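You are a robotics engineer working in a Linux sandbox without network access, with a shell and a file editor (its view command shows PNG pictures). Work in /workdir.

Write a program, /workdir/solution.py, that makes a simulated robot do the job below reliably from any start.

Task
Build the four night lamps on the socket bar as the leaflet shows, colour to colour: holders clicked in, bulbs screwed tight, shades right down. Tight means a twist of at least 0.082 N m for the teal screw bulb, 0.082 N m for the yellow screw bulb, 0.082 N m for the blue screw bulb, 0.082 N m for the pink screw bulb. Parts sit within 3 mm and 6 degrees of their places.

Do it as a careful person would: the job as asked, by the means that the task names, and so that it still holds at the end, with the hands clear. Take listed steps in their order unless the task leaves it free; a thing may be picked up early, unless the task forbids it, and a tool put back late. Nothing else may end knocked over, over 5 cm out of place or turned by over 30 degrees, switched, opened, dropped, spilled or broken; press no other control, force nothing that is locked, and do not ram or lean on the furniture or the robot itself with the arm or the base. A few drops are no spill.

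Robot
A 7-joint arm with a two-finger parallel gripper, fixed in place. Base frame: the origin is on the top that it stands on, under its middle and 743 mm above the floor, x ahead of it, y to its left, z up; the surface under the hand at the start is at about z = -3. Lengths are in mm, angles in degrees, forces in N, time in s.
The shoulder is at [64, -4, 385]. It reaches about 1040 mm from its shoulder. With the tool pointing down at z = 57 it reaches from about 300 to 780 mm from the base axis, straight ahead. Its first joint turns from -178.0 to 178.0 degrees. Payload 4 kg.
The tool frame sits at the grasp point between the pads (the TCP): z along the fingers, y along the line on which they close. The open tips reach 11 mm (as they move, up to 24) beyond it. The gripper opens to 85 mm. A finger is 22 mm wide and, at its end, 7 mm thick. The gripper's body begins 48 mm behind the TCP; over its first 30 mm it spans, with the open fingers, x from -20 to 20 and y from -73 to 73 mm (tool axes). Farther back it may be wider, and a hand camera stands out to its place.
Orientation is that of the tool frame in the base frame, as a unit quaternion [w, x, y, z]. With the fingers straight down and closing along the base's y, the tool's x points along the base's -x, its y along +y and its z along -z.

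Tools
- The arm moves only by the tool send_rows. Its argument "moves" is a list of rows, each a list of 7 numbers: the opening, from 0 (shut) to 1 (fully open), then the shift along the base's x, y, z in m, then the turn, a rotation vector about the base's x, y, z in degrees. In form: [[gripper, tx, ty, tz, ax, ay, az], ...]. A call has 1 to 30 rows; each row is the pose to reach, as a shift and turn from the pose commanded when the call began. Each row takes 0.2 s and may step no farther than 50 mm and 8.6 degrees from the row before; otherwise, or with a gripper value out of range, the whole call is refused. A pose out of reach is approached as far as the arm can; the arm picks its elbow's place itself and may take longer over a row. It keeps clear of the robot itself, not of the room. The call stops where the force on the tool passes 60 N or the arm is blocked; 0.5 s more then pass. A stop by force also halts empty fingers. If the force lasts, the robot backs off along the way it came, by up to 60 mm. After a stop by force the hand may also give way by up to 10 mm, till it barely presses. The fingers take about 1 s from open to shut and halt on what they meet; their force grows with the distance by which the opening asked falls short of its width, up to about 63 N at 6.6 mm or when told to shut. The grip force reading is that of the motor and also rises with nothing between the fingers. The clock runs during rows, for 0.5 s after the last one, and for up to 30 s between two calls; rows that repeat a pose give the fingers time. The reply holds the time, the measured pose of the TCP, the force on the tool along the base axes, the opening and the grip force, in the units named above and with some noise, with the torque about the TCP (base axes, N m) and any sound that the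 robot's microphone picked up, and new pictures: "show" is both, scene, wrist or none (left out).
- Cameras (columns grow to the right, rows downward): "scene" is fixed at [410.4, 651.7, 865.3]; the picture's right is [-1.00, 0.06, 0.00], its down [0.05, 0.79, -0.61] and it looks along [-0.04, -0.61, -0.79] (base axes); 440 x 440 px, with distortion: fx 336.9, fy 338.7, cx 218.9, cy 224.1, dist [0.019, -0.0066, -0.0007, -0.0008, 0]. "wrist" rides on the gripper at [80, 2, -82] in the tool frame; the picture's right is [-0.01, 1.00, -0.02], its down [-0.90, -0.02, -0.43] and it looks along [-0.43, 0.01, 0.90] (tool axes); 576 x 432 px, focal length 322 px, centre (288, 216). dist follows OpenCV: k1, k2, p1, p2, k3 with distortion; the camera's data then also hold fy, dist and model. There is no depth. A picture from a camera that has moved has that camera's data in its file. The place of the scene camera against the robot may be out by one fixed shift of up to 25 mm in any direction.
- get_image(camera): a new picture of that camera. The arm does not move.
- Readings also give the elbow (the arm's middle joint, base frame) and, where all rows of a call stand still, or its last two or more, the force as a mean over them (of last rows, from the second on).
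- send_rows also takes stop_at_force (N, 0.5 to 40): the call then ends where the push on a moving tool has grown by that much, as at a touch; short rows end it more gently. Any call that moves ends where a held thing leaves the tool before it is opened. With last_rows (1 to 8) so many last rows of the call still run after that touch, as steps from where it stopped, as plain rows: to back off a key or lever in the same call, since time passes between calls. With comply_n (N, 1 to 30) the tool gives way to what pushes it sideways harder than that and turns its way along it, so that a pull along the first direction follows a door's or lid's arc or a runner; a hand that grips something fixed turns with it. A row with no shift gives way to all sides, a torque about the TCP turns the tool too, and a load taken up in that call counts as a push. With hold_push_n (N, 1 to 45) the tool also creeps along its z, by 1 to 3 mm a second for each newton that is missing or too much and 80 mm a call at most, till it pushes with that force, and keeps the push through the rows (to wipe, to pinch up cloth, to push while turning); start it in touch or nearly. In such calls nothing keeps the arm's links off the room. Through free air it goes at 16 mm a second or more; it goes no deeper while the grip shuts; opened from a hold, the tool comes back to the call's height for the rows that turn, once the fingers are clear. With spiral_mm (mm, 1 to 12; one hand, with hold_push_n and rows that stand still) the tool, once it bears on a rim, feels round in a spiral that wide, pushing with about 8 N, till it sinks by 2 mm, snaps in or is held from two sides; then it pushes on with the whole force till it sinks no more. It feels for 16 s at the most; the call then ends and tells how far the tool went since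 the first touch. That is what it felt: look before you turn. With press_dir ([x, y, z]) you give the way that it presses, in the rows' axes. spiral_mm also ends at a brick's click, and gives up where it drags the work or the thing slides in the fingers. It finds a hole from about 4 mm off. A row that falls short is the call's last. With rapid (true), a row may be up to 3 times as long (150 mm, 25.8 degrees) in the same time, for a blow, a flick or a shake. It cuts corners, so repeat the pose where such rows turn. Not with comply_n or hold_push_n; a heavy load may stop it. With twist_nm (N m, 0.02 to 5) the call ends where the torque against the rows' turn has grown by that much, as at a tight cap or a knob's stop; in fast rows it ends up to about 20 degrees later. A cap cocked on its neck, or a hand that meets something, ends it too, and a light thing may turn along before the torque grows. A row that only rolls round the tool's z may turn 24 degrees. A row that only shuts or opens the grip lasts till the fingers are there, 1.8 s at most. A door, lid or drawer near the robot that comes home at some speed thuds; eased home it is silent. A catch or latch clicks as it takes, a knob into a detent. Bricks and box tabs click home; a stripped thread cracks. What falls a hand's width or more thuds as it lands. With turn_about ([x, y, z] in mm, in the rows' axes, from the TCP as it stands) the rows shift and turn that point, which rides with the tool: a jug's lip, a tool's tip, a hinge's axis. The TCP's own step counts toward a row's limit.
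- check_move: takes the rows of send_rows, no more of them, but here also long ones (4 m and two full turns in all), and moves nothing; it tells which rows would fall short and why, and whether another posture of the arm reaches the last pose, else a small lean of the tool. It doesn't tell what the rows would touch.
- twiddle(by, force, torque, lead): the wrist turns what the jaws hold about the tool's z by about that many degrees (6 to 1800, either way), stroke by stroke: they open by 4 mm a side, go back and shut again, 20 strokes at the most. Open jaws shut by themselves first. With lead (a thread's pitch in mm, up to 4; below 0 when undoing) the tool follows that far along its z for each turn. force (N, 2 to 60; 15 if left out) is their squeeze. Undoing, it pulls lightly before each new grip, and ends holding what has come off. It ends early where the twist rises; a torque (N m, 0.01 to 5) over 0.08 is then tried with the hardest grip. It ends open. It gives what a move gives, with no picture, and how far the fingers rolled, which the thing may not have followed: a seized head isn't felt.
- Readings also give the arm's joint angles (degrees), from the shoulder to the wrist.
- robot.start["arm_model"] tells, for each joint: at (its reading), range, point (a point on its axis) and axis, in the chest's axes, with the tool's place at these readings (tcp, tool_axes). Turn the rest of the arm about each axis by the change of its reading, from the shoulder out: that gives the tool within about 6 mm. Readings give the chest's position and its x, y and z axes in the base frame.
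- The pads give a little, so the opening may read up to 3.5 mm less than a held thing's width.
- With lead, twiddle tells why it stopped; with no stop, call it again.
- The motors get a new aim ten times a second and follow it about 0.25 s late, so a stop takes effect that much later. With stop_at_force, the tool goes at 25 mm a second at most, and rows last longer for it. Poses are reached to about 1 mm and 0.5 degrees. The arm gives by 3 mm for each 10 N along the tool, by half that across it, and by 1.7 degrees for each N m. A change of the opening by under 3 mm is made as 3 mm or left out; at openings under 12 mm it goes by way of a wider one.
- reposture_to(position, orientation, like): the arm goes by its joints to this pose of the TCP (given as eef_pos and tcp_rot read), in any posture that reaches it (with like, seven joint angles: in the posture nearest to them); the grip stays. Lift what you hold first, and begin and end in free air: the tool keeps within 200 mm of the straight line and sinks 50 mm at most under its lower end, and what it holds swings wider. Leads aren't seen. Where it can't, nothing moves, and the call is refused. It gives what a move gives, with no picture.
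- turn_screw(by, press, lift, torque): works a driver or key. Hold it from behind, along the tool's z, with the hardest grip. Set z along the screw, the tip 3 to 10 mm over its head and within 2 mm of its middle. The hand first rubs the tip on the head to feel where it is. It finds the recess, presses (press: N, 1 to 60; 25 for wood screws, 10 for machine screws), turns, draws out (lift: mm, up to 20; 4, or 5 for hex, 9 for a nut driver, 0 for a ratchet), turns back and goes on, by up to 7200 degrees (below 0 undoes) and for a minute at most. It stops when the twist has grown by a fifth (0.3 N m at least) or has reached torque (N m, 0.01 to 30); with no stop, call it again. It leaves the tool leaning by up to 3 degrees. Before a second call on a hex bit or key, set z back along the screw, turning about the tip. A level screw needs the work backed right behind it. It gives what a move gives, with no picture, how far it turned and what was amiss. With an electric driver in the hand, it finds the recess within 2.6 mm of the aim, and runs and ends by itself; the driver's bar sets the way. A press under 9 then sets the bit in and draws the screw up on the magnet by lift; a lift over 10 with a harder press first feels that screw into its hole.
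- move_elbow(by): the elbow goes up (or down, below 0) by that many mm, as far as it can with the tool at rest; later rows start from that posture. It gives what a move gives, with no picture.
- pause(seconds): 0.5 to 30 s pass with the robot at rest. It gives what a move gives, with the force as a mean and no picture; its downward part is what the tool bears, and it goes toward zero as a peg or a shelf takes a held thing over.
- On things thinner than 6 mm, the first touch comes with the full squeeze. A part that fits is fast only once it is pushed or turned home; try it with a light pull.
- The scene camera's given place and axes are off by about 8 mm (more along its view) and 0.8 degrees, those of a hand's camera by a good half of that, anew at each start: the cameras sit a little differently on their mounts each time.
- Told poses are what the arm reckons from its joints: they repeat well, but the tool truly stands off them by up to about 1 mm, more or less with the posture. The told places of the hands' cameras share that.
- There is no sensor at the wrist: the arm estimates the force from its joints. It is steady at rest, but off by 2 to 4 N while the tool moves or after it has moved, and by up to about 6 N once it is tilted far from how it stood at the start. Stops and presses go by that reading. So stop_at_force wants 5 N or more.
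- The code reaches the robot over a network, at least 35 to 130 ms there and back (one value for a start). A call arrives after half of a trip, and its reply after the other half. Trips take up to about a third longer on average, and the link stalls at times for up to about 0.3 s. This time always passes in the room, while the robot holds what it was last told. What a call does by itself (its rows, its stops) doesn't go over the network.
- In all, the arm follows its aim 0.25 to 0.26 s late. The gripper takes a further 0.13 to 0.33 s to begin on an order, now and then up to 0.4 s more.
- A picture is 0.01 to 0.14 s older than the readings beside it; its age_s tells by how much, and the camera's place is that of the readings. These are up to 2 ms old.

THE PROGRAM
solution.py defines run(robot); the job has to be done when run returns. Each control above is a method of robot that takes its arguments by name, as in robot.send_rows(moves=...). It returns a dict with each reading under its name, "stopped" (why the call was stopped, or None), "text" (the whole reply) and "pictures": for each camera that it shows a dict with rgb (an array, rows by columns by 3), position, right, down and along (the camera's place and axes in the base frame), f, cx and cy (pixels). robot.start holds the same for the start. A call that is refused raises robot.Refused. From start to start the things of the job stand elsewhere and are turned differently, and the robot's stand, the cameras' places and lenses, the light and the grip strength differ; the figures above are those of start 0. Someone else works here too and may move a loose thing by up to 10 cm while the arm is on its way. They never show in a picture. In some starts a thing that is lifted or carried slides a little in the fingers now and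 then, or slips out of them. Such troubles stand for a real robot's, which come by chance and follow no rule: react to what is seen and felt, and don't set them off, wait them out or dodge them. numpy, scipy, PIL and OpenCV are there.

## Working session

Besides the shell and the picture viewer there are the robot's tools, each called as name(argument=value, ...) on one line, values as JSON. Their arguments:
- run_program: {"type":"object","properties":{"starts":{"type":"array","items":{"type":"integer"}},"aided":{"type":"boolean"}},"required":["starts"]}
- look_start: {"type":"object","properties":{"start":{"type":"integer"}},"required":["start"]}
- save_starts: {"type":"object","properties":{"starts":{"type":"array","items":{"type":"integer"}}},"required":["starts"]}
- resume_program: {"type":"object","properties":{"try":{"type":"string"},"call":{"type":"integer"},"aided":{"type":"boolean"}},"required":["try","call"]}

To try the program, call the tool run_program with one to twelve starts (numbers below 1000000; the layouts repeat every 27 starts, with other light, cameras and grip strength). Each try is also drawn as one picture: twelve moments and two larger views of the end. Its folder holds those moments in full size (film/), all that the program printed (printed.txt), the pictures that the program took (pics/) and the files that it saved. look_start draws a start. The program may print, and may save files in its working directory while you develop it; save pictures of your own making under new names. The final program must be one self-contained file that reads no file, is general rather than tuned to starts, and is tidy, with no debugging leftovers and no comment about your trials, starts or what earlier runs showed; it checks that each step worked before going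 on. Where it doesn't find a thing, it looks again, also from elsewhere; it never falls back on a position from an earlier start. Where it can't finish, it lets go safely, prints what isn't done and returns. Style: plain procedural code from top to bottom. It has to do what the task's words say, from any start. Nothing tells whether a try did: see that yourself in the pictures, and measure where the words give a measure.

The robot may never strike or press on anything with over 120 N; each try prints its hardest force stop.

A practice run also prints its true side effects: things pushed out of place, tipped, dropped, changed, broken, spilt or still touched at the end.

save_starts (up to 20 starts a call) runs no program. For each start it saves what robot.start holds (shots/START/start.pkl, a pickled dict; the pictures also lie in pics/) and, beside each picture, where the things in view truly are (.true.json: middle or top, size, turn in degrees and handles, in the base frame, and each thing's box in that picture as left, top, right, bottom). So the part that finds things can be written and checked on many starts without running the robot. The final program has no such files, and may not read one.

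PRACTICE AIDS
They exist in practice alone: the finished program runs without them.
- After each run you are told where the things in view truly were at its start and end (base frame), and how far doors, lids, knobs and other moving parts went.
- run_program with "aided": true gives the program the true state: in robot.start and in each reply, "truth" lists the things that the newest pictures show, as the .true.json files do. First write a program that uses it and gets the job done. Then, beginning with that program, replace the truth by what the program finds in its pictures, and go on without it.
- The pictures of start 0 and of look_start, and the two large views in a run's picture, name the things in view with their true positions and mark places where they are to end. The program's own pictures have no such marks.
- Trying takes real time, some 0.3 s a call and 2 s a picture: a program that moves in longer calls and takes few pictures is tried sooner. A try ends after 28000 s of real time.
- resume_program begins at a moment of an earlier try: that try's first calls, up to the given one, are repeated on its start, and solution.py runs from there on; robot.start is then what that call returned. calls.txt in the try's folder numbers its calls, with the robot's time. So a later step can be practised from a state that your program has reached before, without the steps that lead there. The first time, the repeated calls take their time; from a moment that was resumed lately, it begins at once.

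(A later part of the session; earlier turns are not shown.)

View /workdir/view/scenes0.png

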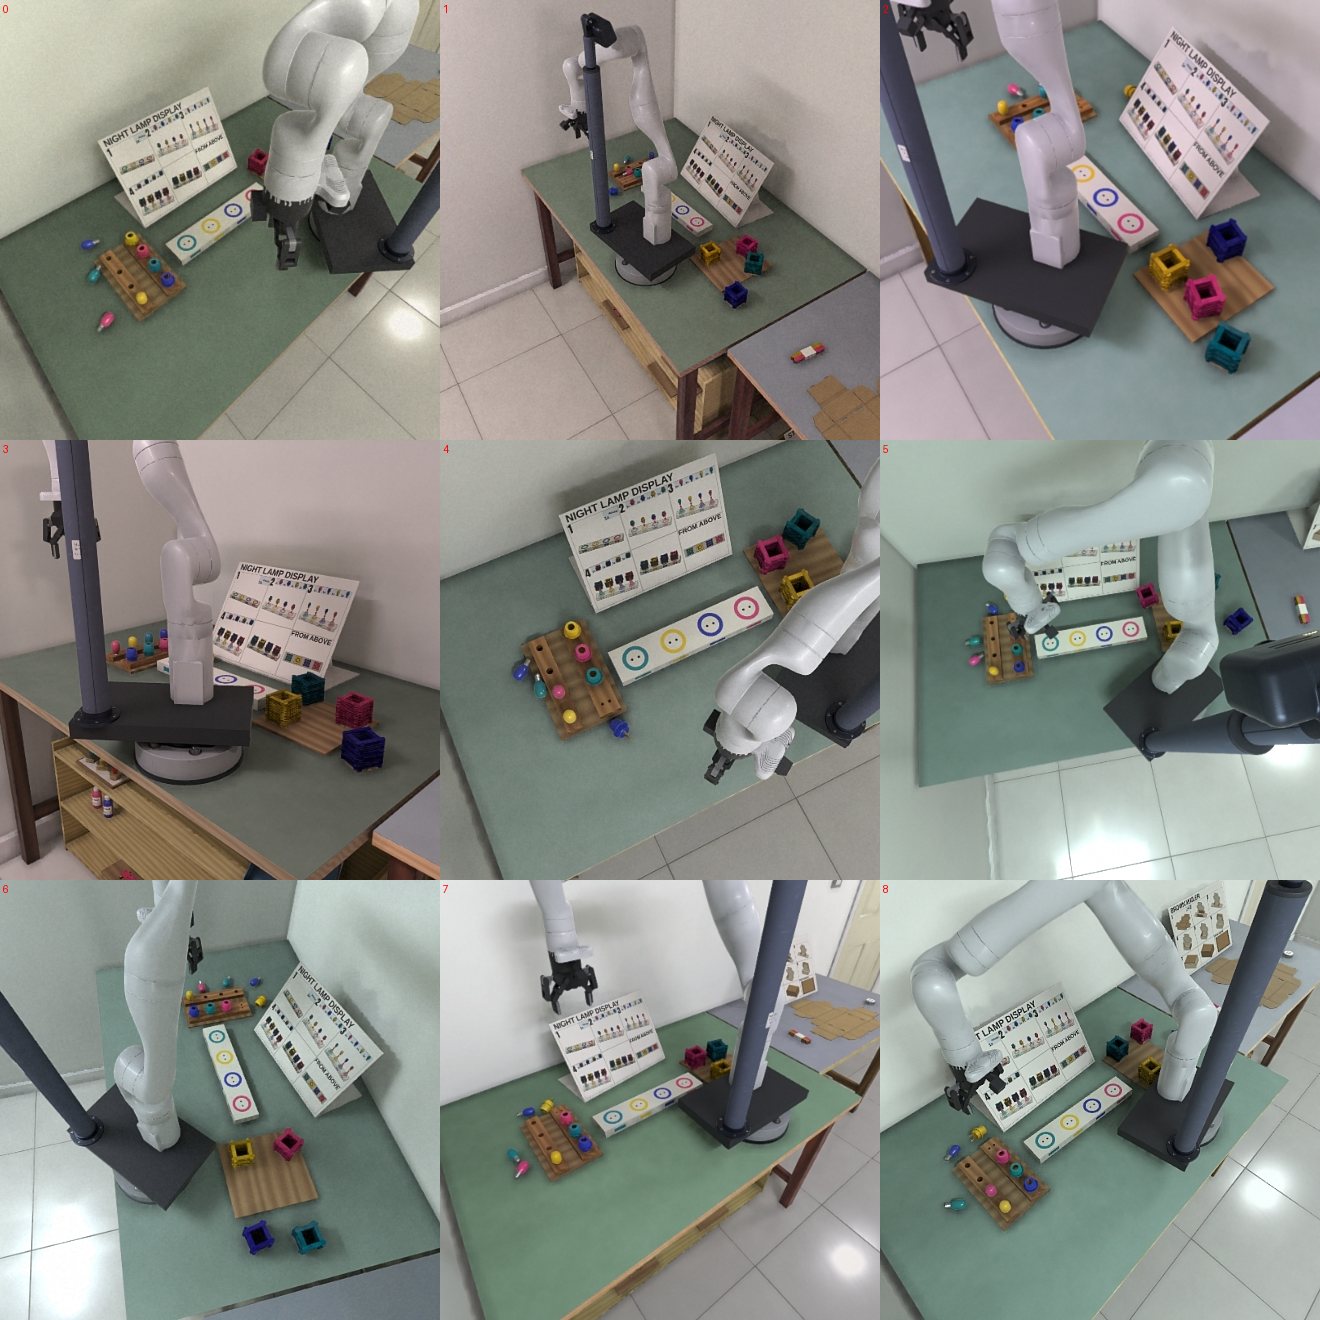

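View /workdir/view/scenes1.png

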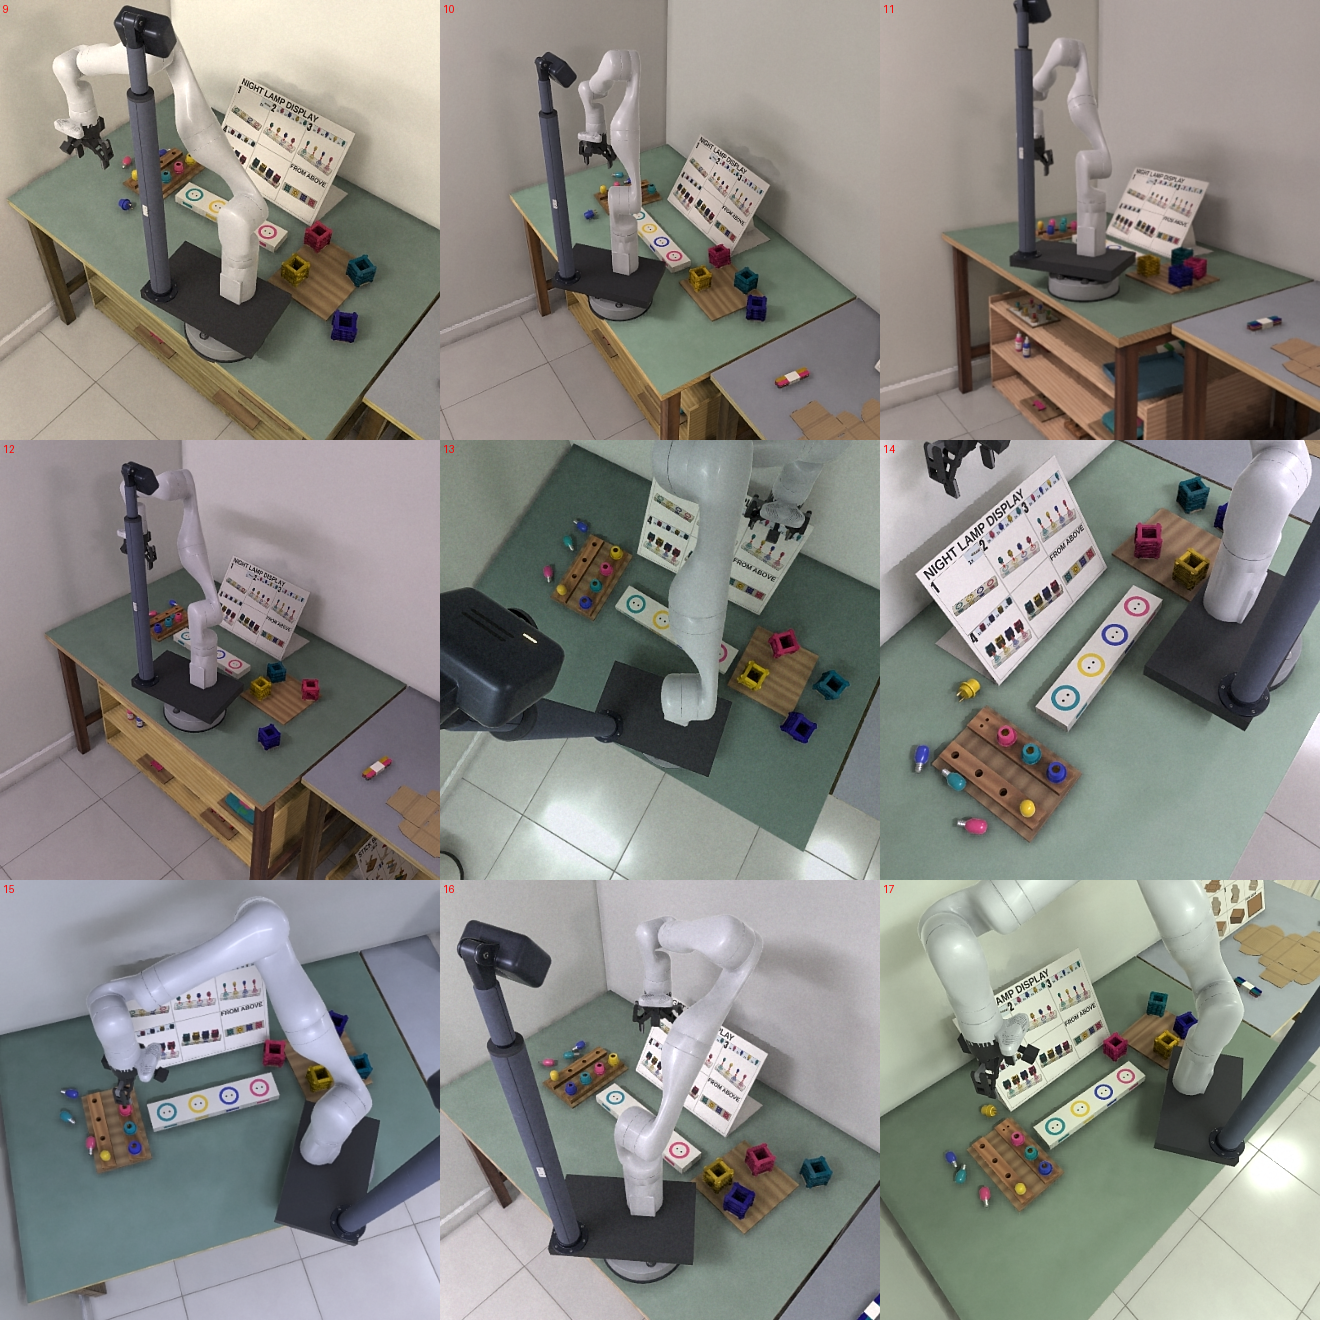

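View /workdir/view/wrists2.png

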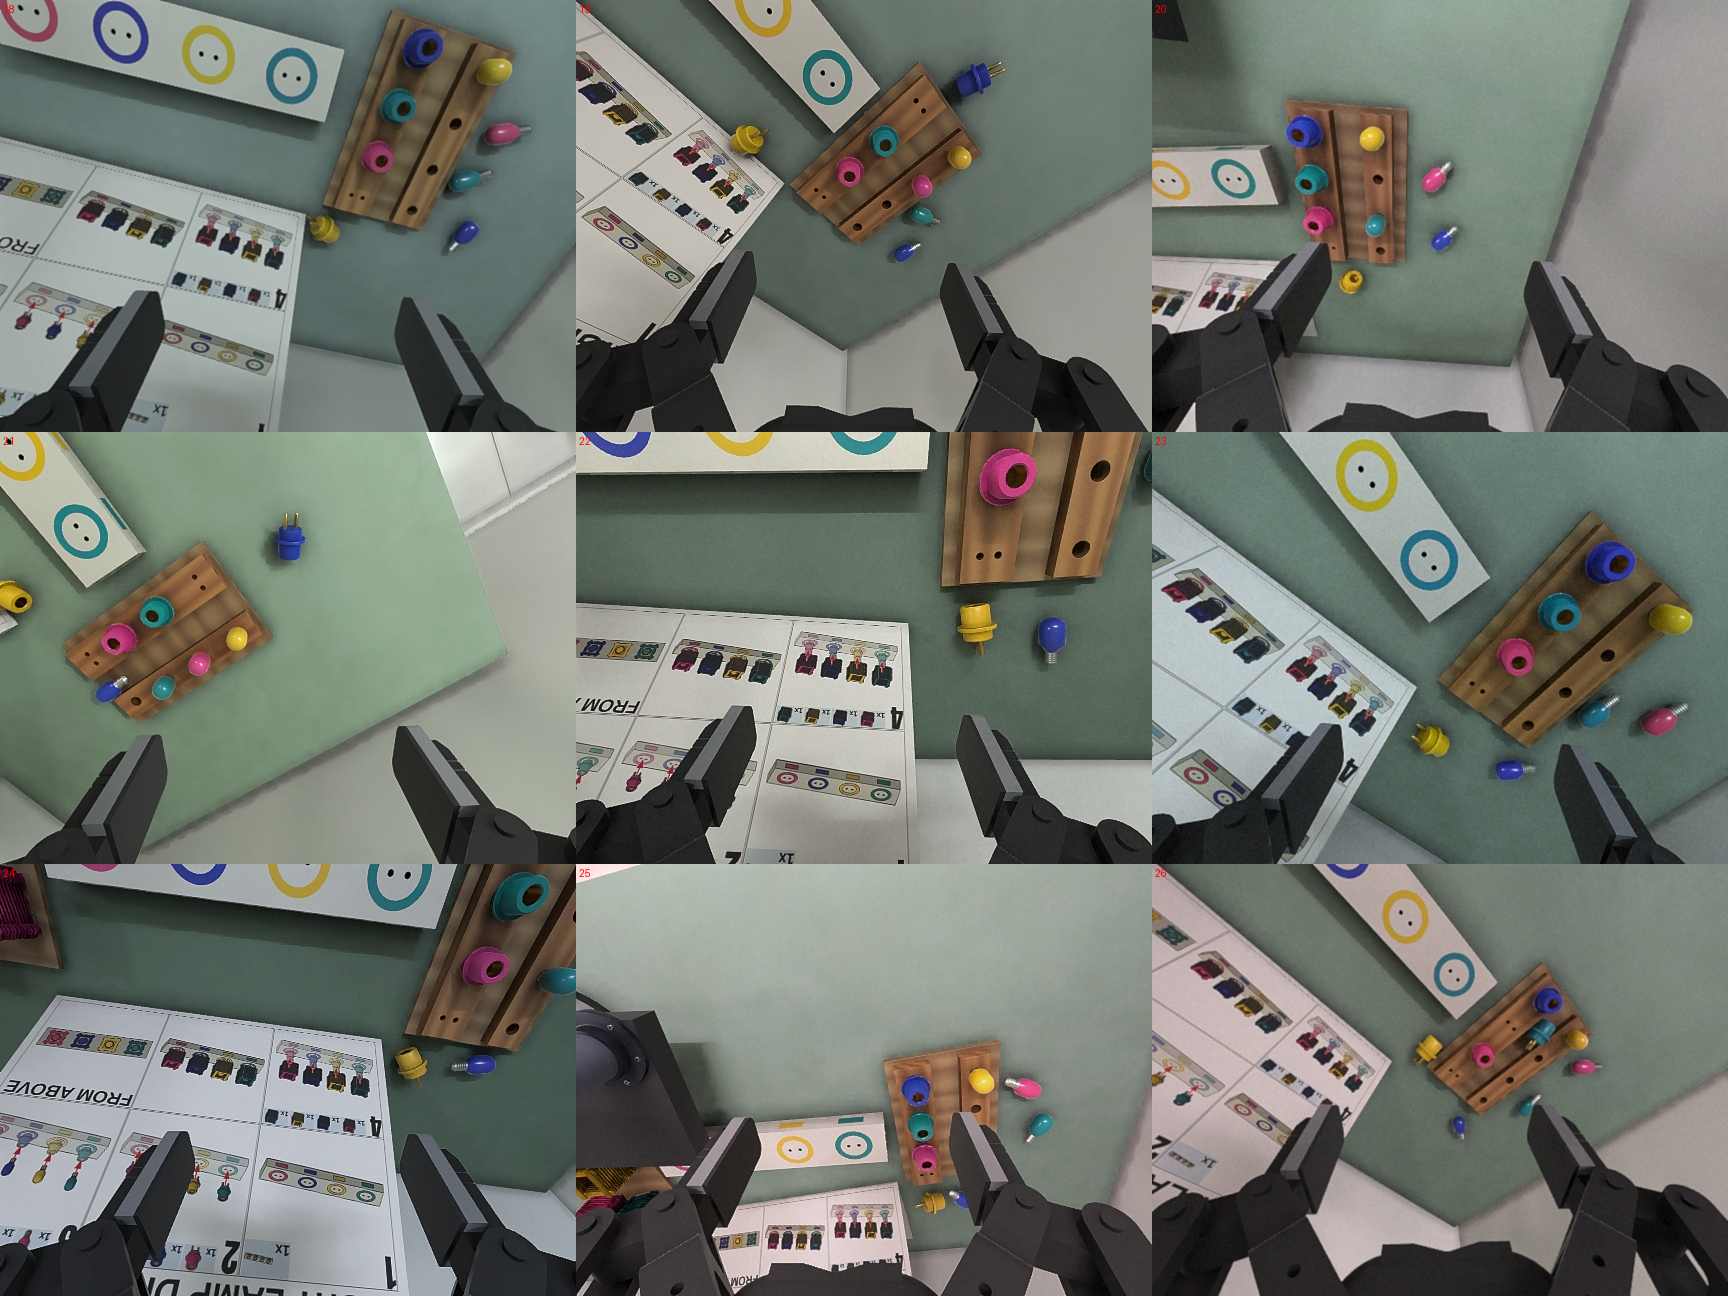

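```bash
cd /workdir; cat > dev/s2.py <<'E'
import pickle,json,numpy as np
for s in range(27):
    t=json.load(open(f'shots/{s}/pics/000_scene.true.json'))['things']
    T={x['name']:x for x in t}
    b=T['socket bar']
    o=f"{s:2d} bar{[int(v) for v in b['centre']]} y{int(b['yaw'])} L{int(b['size'][0])} |"
    for kind in ['plug-in holder','screw bulb','mini shade']:
        for c in ['teal','yellow','blue','pink']:
            x=T.get(c+' '+kind)
            if not x: o+=' --'; continue
            r=int(np.hypot(*x['centre'][:2]))
            o+=f" {r}"+(f"/t{x['tilt']}z{int(x['centre'][2]-b['foot_top_z'][0])}" if x['tilt'] else '')
        o+=' |'
    print(o,[n for n in T if not any(k in n for k in['holder','bulb','shade','socket'])])
E
python3 dev/s2.py
```

```text
 0 bar[388, -26, 13] y-142 L382 | 602 662 580 630 | 772/t95z14 658 793/t90z13 765/t90z12 | -- -- 365 357 | []
 1 bar[286, 154, 14] y-94 L367 | 502 563 429/t105z19 530 | 647/t90z12 554 628 534/t90z21 | 388 233 358 372 | []
 2 bar[311, 20, 12] y-123 L390 | 531 691/t105z21 504 563 | 634 583 712/t90z13 687/t90z13 | 374 257 401 318 | []
 3 bar[375, -11, 9] y-130 L394 | 570 552/t105z21 544 603 | 675 647 708 623 | 378 253 353 390 | []
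 4 bar[355, 151, 16] y-121 L419 | 618 678 577/t105z22 645 | 752/t90z23 685 795/t95z15 704 | 368 212 -- 328 | []
 5 bar[345, 72, 15] y-121 L394 | 558 696/t105z21 534 589 | 733/t90z13 614 729/t90z13 696/t90z13 | 448/t11z37 226 363 373/t16z39 | ['night lamp leaflet']
 6 bar[379, 9, 11] y-128 L371 | 582 713/t105z20 555 612 | 765/t90z12 630 804/t90z13 716/t90z12 | 454 247 346 381 | []
 7 bar[241, 232, 7] y-90 L395 | 559 670/t105z20 535 588 | 735/t90z13 616 737/t90z13 715/t90z13 | 341 204 -- 327 | ['night lamp leaflet']
 8 bar[270, 190, 9] y-103 L388 | 544 651/t105z20 522 571 | 720/t90z13 602 721/t90z13 622 | 347 194 -- 391 | ['night lamp leaflet']
 9 bar[345, 204, 12] y-92 L379 | 582 650 545/t105z20 615 | 733/t90z12 631 733/t90z21 737/t90z12 | 421 257 318 404 | []
10 bar[340, -20, 14] y-133 L394 | 627 561 493/t105z20 592 | 777/t90z13 618 725/t90z13 639 | 448 289 475 406/t14z38 | []
11 bar[398, 83, 11] y-122 L373 | 608 571/t106z19 583 637 | 705 658 807/t90z12 679 | 397 243 308 378 | []
12 bar[295, 133, 12] y-100 L361 | 504 531/t105z19 477 534 | 575/t90z20 549 686/t95z13 629/t90z12 | 348 252 304 429 | []
13 bar[287, 90, 16] y-102 L395 | 493 571 462 530 | 682/t90z13 540 725/t90z13 626/t90z13 | 480 280 359/t12z37 414 | ['night lamp leaflet']
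14 bar[231, 184, 6] y-90 L369 | 501 580/t105z20 481 527 | 642/t90z21 558 685/t90z13 648/t90z13 | 448 209 364 331 | ['night lamp leaflet']
15 bar[376, -89, 9] y-147 L385 | 581 679/t105z20 556 610 | 773/t90z13 635 799/t90z13 686/t90z22 | 313 262 446 380 | ['night lamp leaflet']
16 bar[372, 31, 10] y-131 L395 | 588 653 564 618 | 753/t90z12 644 788/t90z13 753/t90z13 | 521 268 272 401 | ['night lamp leaflet']
17 bar[327, 81, 8] y-125 L383 | 534 643/t105z20 512 562 | 727/t90z13 590 750/t90z13 682/t90z13 | 423 233 304 337 | ['night lamp leaflet']
18 bar[328, 209, 11] y-101 L372 | 600 673/t105z20 577 628 | 753/t90z12 652 820/t90z13 740/t90z12 | 530 260 353/t17z37 415 | ['night lamp leaflet']
19 bar[366, -20, 12] y-133 L421 | 571 563/t104z22 542/t105z22 607 | 733/t90z14 627 799/t90z15 652 | 429 288 336 449 | ['night lamp leaflet']
20 bar[294, 50, 14] y-83 L377 | 401 567/t66z17 363 442 | 501 433 600/t90z13 529/t90z12 | 593 350 380 447 | []
21 bar[308, -147, 6] y-150 L394 | 529 543/t71z18 471/t105z21 565 | 634 574 652/t90z22 602 | 568 265 401 328 | []
22 bar[246, 164, 9] y-87 L422 | 486 630/t105z22 453 525 | 647/t90z14 536 712/t90z14 637/t90z14 | 581 300 286 390 | ['night lamp leaflet']
23 bar[331, 62, 8] y-140 L392 | 565 691/t105z20 544 593 | 716/t90z12 625 771/t90z13 763/t90z13 | 385 234 279 390 | ['night lamp leaflet']
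24 bar[263, 246, 8] y-97 L400 | 588 678/t105z21 568 614 | 692 651 737/t90z13 739/t90z13 | 357 188 403 301 | ['night lamp leaflet']
25 bar[172, 271, 9] y-86 L411 | 541 651/t105z21 521 567 | 745/t90z14 607 702/t90z14 687/t90z14 | 330 201 288/t4z36 350 | []
26 bar[394, -20, 5] y-136 L361 | 610/t105z27 607/t104z18 556 611 | 747/t90z12 628 774/t90z12 705/t90z12 | 452/t13z34 259 338 364 | ['night lamp leaflet']
```

```bash
cd /workdir; grep leafl view/survey.txt | head -4; cat > dev/lib0.py <<'E'
import numpy as np, pickle, time
from scipy.spatial.transform import Rotation as Rot
S={}
def take(r):
    S['p']=np.array(r['eef_pos'],float); q=r['tcp_rot']; S['R']=Rot.from_quat([q[1],q[2],q[3],q[0]]).as_matrix(); S['r']=r
    return r
def unit(v):
    v=np.array(v,float); return v/np.linalg.norm(v)
def down(yaw,pitch=0):
    # yaw: heading camera looks to; pitch>0: fingers point toward heading
    return Rot.from_euler('z',yaw,degrees=True).as_matrix()@Rot.from_euler('y',-pitch,degrees=True).as_matrix()@np.diag([-1.,1,-1])
def go(robot,p,R=None,g=1.0,v=45,w=8,**kw):
    R=S['R'] if R is None else R
    d=np.array(p,float)-S['p']; rv=Rot.from_matrix(R@S['R'].T).as_rotvec(degrees=True)
    n=int(max(1,np.ceil(np.linalg.norm(d)/v),np.ceil(np.linalg.norm(rv)/w)))
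    if n>30:
        go(robot,S['p']+d/2,Rot.from_rotvec(rv/2,degrees=True).as_matrix()@S['R'],g,v,w,**kw); return go(robot,p,R,g,v,w,**kw)
    rows=[[g]+list(d*(i+1)/n/1000)+list(rv*(i+1)/n) for i in range(n)]
    t=time.time()
    r=take(robot.send_rows(moves=rows,**kw))
    print('go',np.round(p,1),'err',np.round(S['p']-p,1),np.round(Rot.from_matrix(R@S['R'].T).as_rotvec(degrees=True),1),r['stopped'],r['joint angles'],'F',r['force'],'gap',r['finger_gap'],r['gripper_force'],'t',r['time_s'],'real %.1f'%(time.time()-t))
    return r
def snap(robot,name,cam='wrist'):
    r=robot.get_image(camera=cam)
    pickle.dump(r,open(name+'.pkl','wb'))
    return r
def view(robot,tgt,dist,yaw,pitch,g=1.0):
    R=down(yaw,pitch)
    ax=R@np.array([-0.30,0,0.954])
    cam=np.array(tgt,float)-ax*dist
    return go(robot,cam-R@np.array([80,0,-82.]),R,g)
E
cat dev/lib0.py > solution.py; cat >> solution.py <<'E'
def run(robot):
    take(robot.start)
    print(robot.start.keys()); print(robot.start['truth'])
    T={x['name']:x for x in robot.start['truth']} if isinstance(robot.start['truth'],list) else {x['name']:x for x in robot.start['truth']['things']}
    b=T['socket bar']; c=np.array(b['centre']); yaw=b['yaw']+90
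    f=np.array([np.cos(np.radians(yaw)),np.sin(np.radians(yaw)),0]); l=np.array([-f[1],f[0],0])
    go(robot,[S['p'][0],S['p'][1],380])
    go(robot,c+[0,0,380]+f*30,down(yaw,0))
    L=np.array(T['night lamp leaflet']['centre'])
    for i,s in enumerate([120,0,-120]):
        view(robot,L+l*s+[0,0,0],250,yaw,15); snap(robot,f'leaf{i}')
    print(S['r']['text'])
    view(robot,c+[0,0,15]+l*45,200,yaw,-17); snap(robot,'bar0')
    go(robot,S['p']+[0,0,100])
    for n in ['yellow plug-in holder','teal plug-in holder','pink screw bulb']:
        p=np.array(T[n]['centre'])
        view(robot,p,260,yaw,0)
        view(robot,p,175,yaw,-17); snap(robot,n.replace(' ','_')+'0')
        view(robot,p,185,yaw,20); snap(robot,n.replace(' ','_')+'1')
        go(robot,S['p']+[0,0,100])
    go(robot,c+[0,0,330]+f*50,down(yaw,0))
    p=np.array(T['teal mini shade']['centre'])
    go(robot,[350,-150,330],down(-40,0))
    view(robot,p,400,-50,0); snap(robot,'sh0')
    view(robot,p,190,-50,-17); snap(robot,'sh1')
    view(robot,p,200,-50,25); snap(robot,'sh2')
E
```

```text
    night lamp leaflet [564, -70, 130] [413, 190, 261] -121 0 [-1, 260] 568 
    night lamp leaflet [500, 223, 114] [389, 179, 246] -83 0 [-9, 237] 547 
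    night lamp leaflet [506, 145, 127] [423, 194, 267] -98 0 [-7, 260] 526 
    night lamp leaflet [556, 62, 140] [443, 203, 280] -99 0 [0, 280] 559 
```

run_program(starts=[14], aided=true)

```text
start 14: the program ran to its end; ended at 47 s after 37 calls; force stops 0; side effects: none; picture: runs/004_start14/film.png
truly, at the start (base frame, mm): socket bar middle [231.0, 184.0, 6.0], turned -90.0 degrees; teal mini shade middle [298.0, -335.0, 22.0], turned -33.0 degrees; yellow mini shade middle [182.0, -104.0, 30.0], turned -100.0 degrees; blue mini shade middle [180.0, -317.0, 22.0], turned -105.0 degrees; pink mini shade middle [307.0, -126.0, 30.0], turned 31.0 degrees; teal plug-in holder middle [212.0, 454.0, 26.0], turned -92.0 degrees; teal screw bulb middle [307.0, 564.0, 12.0], turned -67.0 degrees; yellow plug-in holder middle [407.0, 414.0, 11.0], turned -27.0 degrees; yellow screw bulb middle [157.0, 536.0, 26.0], turned -111.0 degrees; blue plug-in holder middle [154.0, 456.0, 26.0], turned -92.0 degrees; blue screw bulb middle [385.0, 567.0, 4.0], turned 123.0 degrees; pink plug-in holder middle [271.0, 452.0, 26.0], turned -92.0 degrees; pink screw bulb middle [227.0, 607.0, 4.0], turned 24.0 degrees; night lamp leaflet middle [453.0, 164.0, 115.0], turned -91.0 degrees
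truly, at the end (base frame, mm): socket bar middle [231.0, 184.0, 6.0], turned -90.0 degrees; teal mini shade middle [298.0, -335.0, 22.0], turned -33.0 degrees; yellow mini shade middle [182.0, -104.0, 30.0], turned -100.0 degrees; blue mini shade middle [180.0, -317.0, 22.0], turned -105.0 degrees; pink mini shade middle [307.0, -126.0, 30.0], turned 31.0 degrees; teal plug-in holder middle [212.0, 454.0, 26.0], turned -92.0 degrees; teal screw bulb middle [307.0, 564.0, 12.0], turned -67.0 degrees; yellow plug-in holder middle [407.0, 414.0, 11.0], turned -27.0 degrees; yellow screw bulb middle [157.0, 536.0, 26.0], turned -111.0 degrees; blue plug-in holder middle [154.0, 456.0, 26.0], turned -92.0 degrees; blue screw bulb middle [385.0, 567.0, 4.0], turned 123.0 degrees; pink plug-in holder middle [271.0, 452.0, 26.0], turned -92.0 degrees; pink screw bulb middle [227.0, 607.0, 4.0], turned 24.0 degrees; shade board middle [239.0, -163.0, -4.0], turned -96.0 degrees; stick bundle middle [155.0, -600.0, -1.0], turned -8.0 degrees
truly, parts that move: brown mailer left inner wall turns from 90 (shut) to 0 (open) degrees: 0 at the start, 0 to 0 on the way, 0 at the end
84.2] err [-1.5  2.8  3.6] [ 0.9  0.8 -0. ] None [26.3, 71.0, -38.2, 58.3, 26.5, 71.6, 122.9] F [-3.0, 0.7, 8.8] gap 85.0 0.3 t 15.9 real 1.0
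go [397.7 414.  108.2] err [ 1.5 -2.  -3.5] [-0.6 -0.4 -0.3] None [56.5, 48.1, -5.2, 101.6, 47.9, 27.8, 78.2] F [3.0, -0.5, 1.2] gap 85.0 0.1 t 17.6 real 1.2
go [399.2 412.  204.7] err [-0.2 -0.1 -0.7] [ 0.2 -0.2 -0.1] None [50.5, 38.1, -14.3, 98.3, 40.3, 41.5, 89.3] F [2.5, 0.7, 0.6] gap 85.0 0.0 t 19.6 real 3.2
go [214. 454. 192.] err [ 0.4 -0.3 -0.3] [-0.2  0.1  0. ] None [54.3, 40.3, -26.5, 96.7, 22.9, 48.2, 89.3] F [1.6, -0.5, 1.8] gap 85.0 0.1 t 22.0 real 1.4
go [263.1 454.   99.2] err [-0.5  0.8  0.6] [-0.1 -0.2 -0.3] None [38.5, 59.2, -33.7, 85.3, 17.7, 51.1, 108.3] F [1.3, 1.0, 1.5] gap 85.0 0.0 t 23.9 real 1.1
go [202.7 454.  123.2] err [ 0.7 -0.7 -0.5] [-0.1  0.3  0.3] None [84.8, 44.7, -0.8, 104.9, 38.2, 34.9, 61.8] F [3.5, 0.7, 0.2] gap 85.0 0.0 t 26.4 real 1.4
go [203.4 453.3 222.7] err [ 0.4  0.2 -0.1] [-0.1 -0.1 -0. ] None [80.5, 33.9, -6.9, 101.2, 32.8, 48.6, 70.7] F [1.3, -0.5, -1.3] gap 85.0 0.0 t 27.7 real 0.7
go [229. 607. 170.] err [-0.5 -0.2 -0.4] [ 0.3  0.  -0.2] None [66.8, 57.8, -18.1, 59.6, 16.9, 65.3, 96.2] F [1.0, 1.5, 1.1] gap 85.0 0.1 t 29.1 real 0.8
go [278.1 607.   77.2] err [0.7 0.9 1.5] [-0.4  0.1  0.2] None [54.8, 74.2, -25.9, 44.6, 10.1, 70.6, 112.0] F [-0.8, 1.0, 1.5] gap 85.0 0.0 t 30.3 real 0.9
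go [217.7 607.  101.2] err [-0.7 -0.9 -1.4] [0.4 0.  0.2] None [83.5, 61.0, -3.2, 68.4, 28.9, 53.0, 76.7] F [2.5, 0.2, 0.0] gap 85.0 0.1 t 32.1 real 1.0
go [217.  606.1 199.8] err [0.1 0.3 0.3] [-0.2  0.  -0. ] None [83.1, 52.6, -4.3, 66.0, 26.5, 62.8, 81.7] F [2.1, 0.1, -0.8] gap 85.0 0.1 t 34.1 real 1.3
go [281. 184. 336.] err [-1.4  0.   0. ] [-0.2 -0.2 -0.1] None [30.3, 2.5, -9.4, 118.1, 0.1, 59.5, 140.3] F [1.5, -0.5, -0.1] gap 85.0 0.0 t 36.9 real 1.7
go [ 350 -150  330] err [ 1.1  0.7 -0.2] [ 0.3 -0.1 -0. ] None [-2.7, 7.9, 27.7, 114.0, -3.9, 59.1, 172.2] F [-1.0, 0.0, 0.1] gap 85.0 0.1 t 39.8 real 1.7
go [ 272.3 -304.4  321.6] err [0.  0.2 0.3] [-0.2  0.2  0.1] None [-79.5, 16.6, -30.4, 106.2, 9.4, 59.8, 175.2] F [0.9, 0.0, 0.5] gap 85.0 0.2 t 42.0 real 1.5
go [ 330.8 -374.1  110.2] err [ 0.1 -0.9  1.4] [-0.  -0.1 -0.1] None [-68.3, 57.1, -27.1, 82.7, 25.1, 64.0, 164.2] F [0.7, -0.8, 2.3] gap 85.0 0.0 t 44.6 real 1.5
go [ 280.1 -313.7  129.1] err [-0.3 -0.2 -0.5] [-0.2  0.1  0. ] None [-38.2, 38.4, 27.0, 143.5, 39.7, -31.0, 146.5] F [2.1, -0.2, -0.9] gap 85.0 0.0 t 47.3 real 1.8
```

```bash
cd /workdir/runs/004_start14; ls . pics film; head -30 printed.txt | cut -c1-250; cat > /workdir/dev/mont.py <<'E'
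import sys,pickle,numpy as np
from PIL import Image,ImageDraw
def load(f):
    if f.endswith('.pkl'):
        d=pickle.load(open(f,'rb'))
        if 'pictures' in d: d=list(d['pictures'].values())[0]
        return Image.fromarray(d['rgb'])
    return Image.open(f).convert('RGB')
out,cols,sc=sys.argv[1],int(sys.argv[2]),float(sys.argv[3])
fs=sys.argv[4:]
ims=[load(f) for f in fs]
w=int(max(i.width for i in ims)*sc);h=int(max(i.height for i in ims)*sc)
M=Image.new('RGB',(w*cols,h*((len(ims)+cols-1)//cols)))
for k,(im,f) in enumerate(zip(ims,fs)):
    im=im.resize((int(im.width*sc),int(im.height*sc)),Image.LANCZOS); ImageDraw.Draw(im).text((3,3),f.split('/')[-1],fill='red')
    M.paste(im,(w*(k%cols),h*(k//cols)))
M.save(out)
E
python3 /workdir/dev/mont.py /workdir/view/a.png 2 1.5 leaf0.pkl leaf1.pkl leaf2.pkl bar0.pkl;  python3 /workdir/dev/mont.py /workdir/view/b.png 3 1 yel*.pkl teal*.pkl pink*.pkl sh*.pkl
```

```text
.:
bar0.pkl
calls.txt
film
film.png
leaf0.pkl
leaf1.pkl
leaf2.pkl
pics
pink_screw_bulb0.pkl
pink_screw_bulb1.pkl
printed.txt
sh0.pkl
sh1.pkl
sh2.pkl
solution.py
teal_plug-in_holder0.pkl
teal_plug-in_holder1.pkl
yellow_plug-in_holder0.pkl
yellow_plug-in_holder1.pkl

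film:
00_0s.png
01_6s.png
02_12s.png
03_12s.png
04_18s.png
05_24s.png
06_29s.png
07_34s.png
08_40s.png
09_40s.png
10_47s.png
11_47s.png

pics:
000_scene.json
000_scene.png
000_wrist.json
000_wrist.png
004_wrist.json
004_wrist.png
007_wrist.json
007_wrist.png
009_wrist.json
009_wrist.png
011_wrist.json
011_wrist.png
016_wrist.json
016_wrist.png
019_wrist.json
019_wrist.png
024_wrist.json
024_wrist.png
026_wrist.json
026_wrist.png
031_wrist.json
031_wrist.png
033_wrist.json
033_wrist.png
040_wrist.json
040_wrist.png
042_wrist.json
042_wrist.png
045_wrist.json
045_wrist.png
dict_keys(['stopped', 'text', 'time_s', 'eef_pos', 'tcp_rot', 'force', 'wrist_torque', 'finger_gap', 'gripper_force', 'joint angles', 'elbow', 'chest position', 'chest axes', 'truth', 'pictures', 'arm_model'])
[{'name': 'socket bar', 'centre': [231.0, 184.0, 6.0], 'size': [369.0, 76.0, 30.0], 'yaw': -90.0, 'tilt': 0, 'foot_top_z': [-9.0, 22.0]}, {'name': 'teal mini shade', 'centre': [298.0, -335.0, 22.0], 'size': [61.0, 61.0, 61.0], 'yaw': -33.0, 'tilt': 0
go [510.4 186.2 380. ] err [-0.3  0.1  0. ] [0. 0. 0.] None [-1.3, 30.9, -40.3, 77.2, 19.8, 78.8, 141.2] F [1.8, -0.2, 0.6] gap 85.0 0.1 t 1.0 real 0.6
go [261. 184. 386.] err [0.1 0.4 0. ] [0.  0.2 0.1] None [-9.3, -3.0, -48.4, 112.3, -2.2, 69.6, 141.6] F [2.3, 0.8, 2.3] gap 85.0 0.0 t 2.9 real 1.2
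go [417.3 284.  267.5] err [-0.3 -0.3 -0.4] [-0.1 -0.3 -0.5] None [17.5, 27.9, -39.0, 107.8, 40.4, 47.5, 101.4] F [2.2, -0.9, 0.3] gap 85.0 0.0 t 4.6 real 1.2
go [417.3 164.  267.5] err [-0.  -0.8  0.6] [-0.2 -0.1  0.1] None [-3.5, 19.3, -42.0, 120.7, 36.2, 37.6, 116.7] F [2.1, 1.2, 0.5] gap 85.0 0.1 t 5.9 real 0.8
go [417.3  44.  267.5] err [ 0.5  0.4 -0.6] [ 0.2  0.2 -0.1] None [-29.6, 14.8, -45.9, 127.2, 29.3, 30.7, 142.2] F [1.4, 0.0, 0.2] gap 85.0 0.0 t 7.2 real 0.8
time_s: 7.2
eef_pos: [417.8, 44.4, 266.9]
tcp_rot: [0.132, -0.001, 0.991, -0.002]
force: [1.4, 0.0, 0.2]
wrist_torque: [-0.08, 0.1, 0.24]
finger_gap: 85.0
gripper_force: 0.0
joint angles: [-29.6, 14.8, -45.9, 127.2, 29.3, 30.7, 142.2]
elbow: [145.9, -56.9, 793.1]
joints allow a turn about the tool's z of: [360.0, -80.0]
chest position: [0.2, -0.1, 384.9]
chest axes: [[1.0, 0.0, 0.0], [0.0, 1.0, 0.0], [0.0, 0.0, 1.0]]
go [281.9 229.  119.2] err [0.4 0.2 0.6] [0.2 0.1 0.1] None [9.6, 47.9, -39.1, 117.0, 27.3, 39.6, 114.6] F [2.2, -0.6, 1.6] gap 85.0 0.2 t 10.0 real 1.6
go [282.3 229.2 219.8] err [-0.2  0.2 -0.5] [ 0.1 -0.  -0. ] None [2.6, 37.1, -49.5, 112.9, 18.3, 54.8, 118.9] F [0.3, 0.1, 2.3] gap 85.0 0.0 t 12.1 real 1.2
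go [409. 414. 177.] err [-0.3 -0.9  0.9] [-0.3 -0.3  0.2] None [30.0, 50.3, -35.6, 83.3, 31.8, 56.6, 106.3] F [1.6, 0.1, 2.2] gap 85.0 0.0 t 14.6 real 1.5
go [458.1 414.   84.2] err [-1.5  2.8  3.6] [ 0.9  0.8 -0. ] None [26.3, 71.0, -38.2, 58.3, 26.5, 71.6, 122.9] F [-3.0, 0.7, 8.8] gap 85.0 0.3 t 15.9 real 1.0
go [397.7 414.  108.2] err [ 1.5 -2.  -3.5] [-0.6 -0.4 -0.3] None [56.5, 48.1, -5.2, 101.6, 47.9, 27.8, 78.2] F [3.0, -0.5, 1.2] gap 85.0 0.1 t 17.6 real 1.2
go [399.2 412.  204.7] err [-0.2 -0.1 -0.7] [ 0.2 -0.2 -0.1] None [50.5, 38.1, -14.3, 98.3, 40.3, 41.5, 89.3] F [2.5, 0.7, 0.6] gap 85.0 0.0 t 19.6 real 3.2
go [214. 454. 192.] err [ 0.4 -0.3 -0.3] [-0.2  0.1  0. ] None [54.3, 40.3, -26.5, 96.7, 22.9, 48.2, 89.3] F [1.6, -0.5, 1.8] gap 85.0 0.1 t 22.0 real 1.4
go [263.1 454.   99.2] err [-0.5  0.8  0.6] [-0.1 -0.2 -0.3] None [38.5, 59.2, -33.7, 85.3, 17.7, 51.1, 108.3] F [1.3, 1.0, 1.5] gap 85.0 0.0 t 23.9 real 1.1
go [202.7 454.  123.2] err [ 0.7 -0.7 -0.5] [-0.1  0.3  0.3] None [84.8, 44.7, -0.8, 104.9, 38.2, 34.9, 61.8] F [3.5, 0.7, 0.2] gap 85.0 0.0 t 26.4 real 1.4
go [203.4 453.3 222.7] err [ 0.4  0.2 -0.1] [-0.1 -0.1 -0. ] None [80.5, 33.9, -6.9, 101.2, 32.8, 48.6, 70.7] F [1.3, -0.5, -1.3] gap 85.0 0.0 t 27.7 real 0.7
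go [229. 607. 170.] err [-0.5 -0.2 -0.4] [ 0.3  0.  -0.2] None [66.8, 57.8, -18.1, 59.6, 16.9, 65.3, 96.2] F [1.0, 1.5, 1.1] gap 85.0 0.1 t 29.1 real 0.8
```

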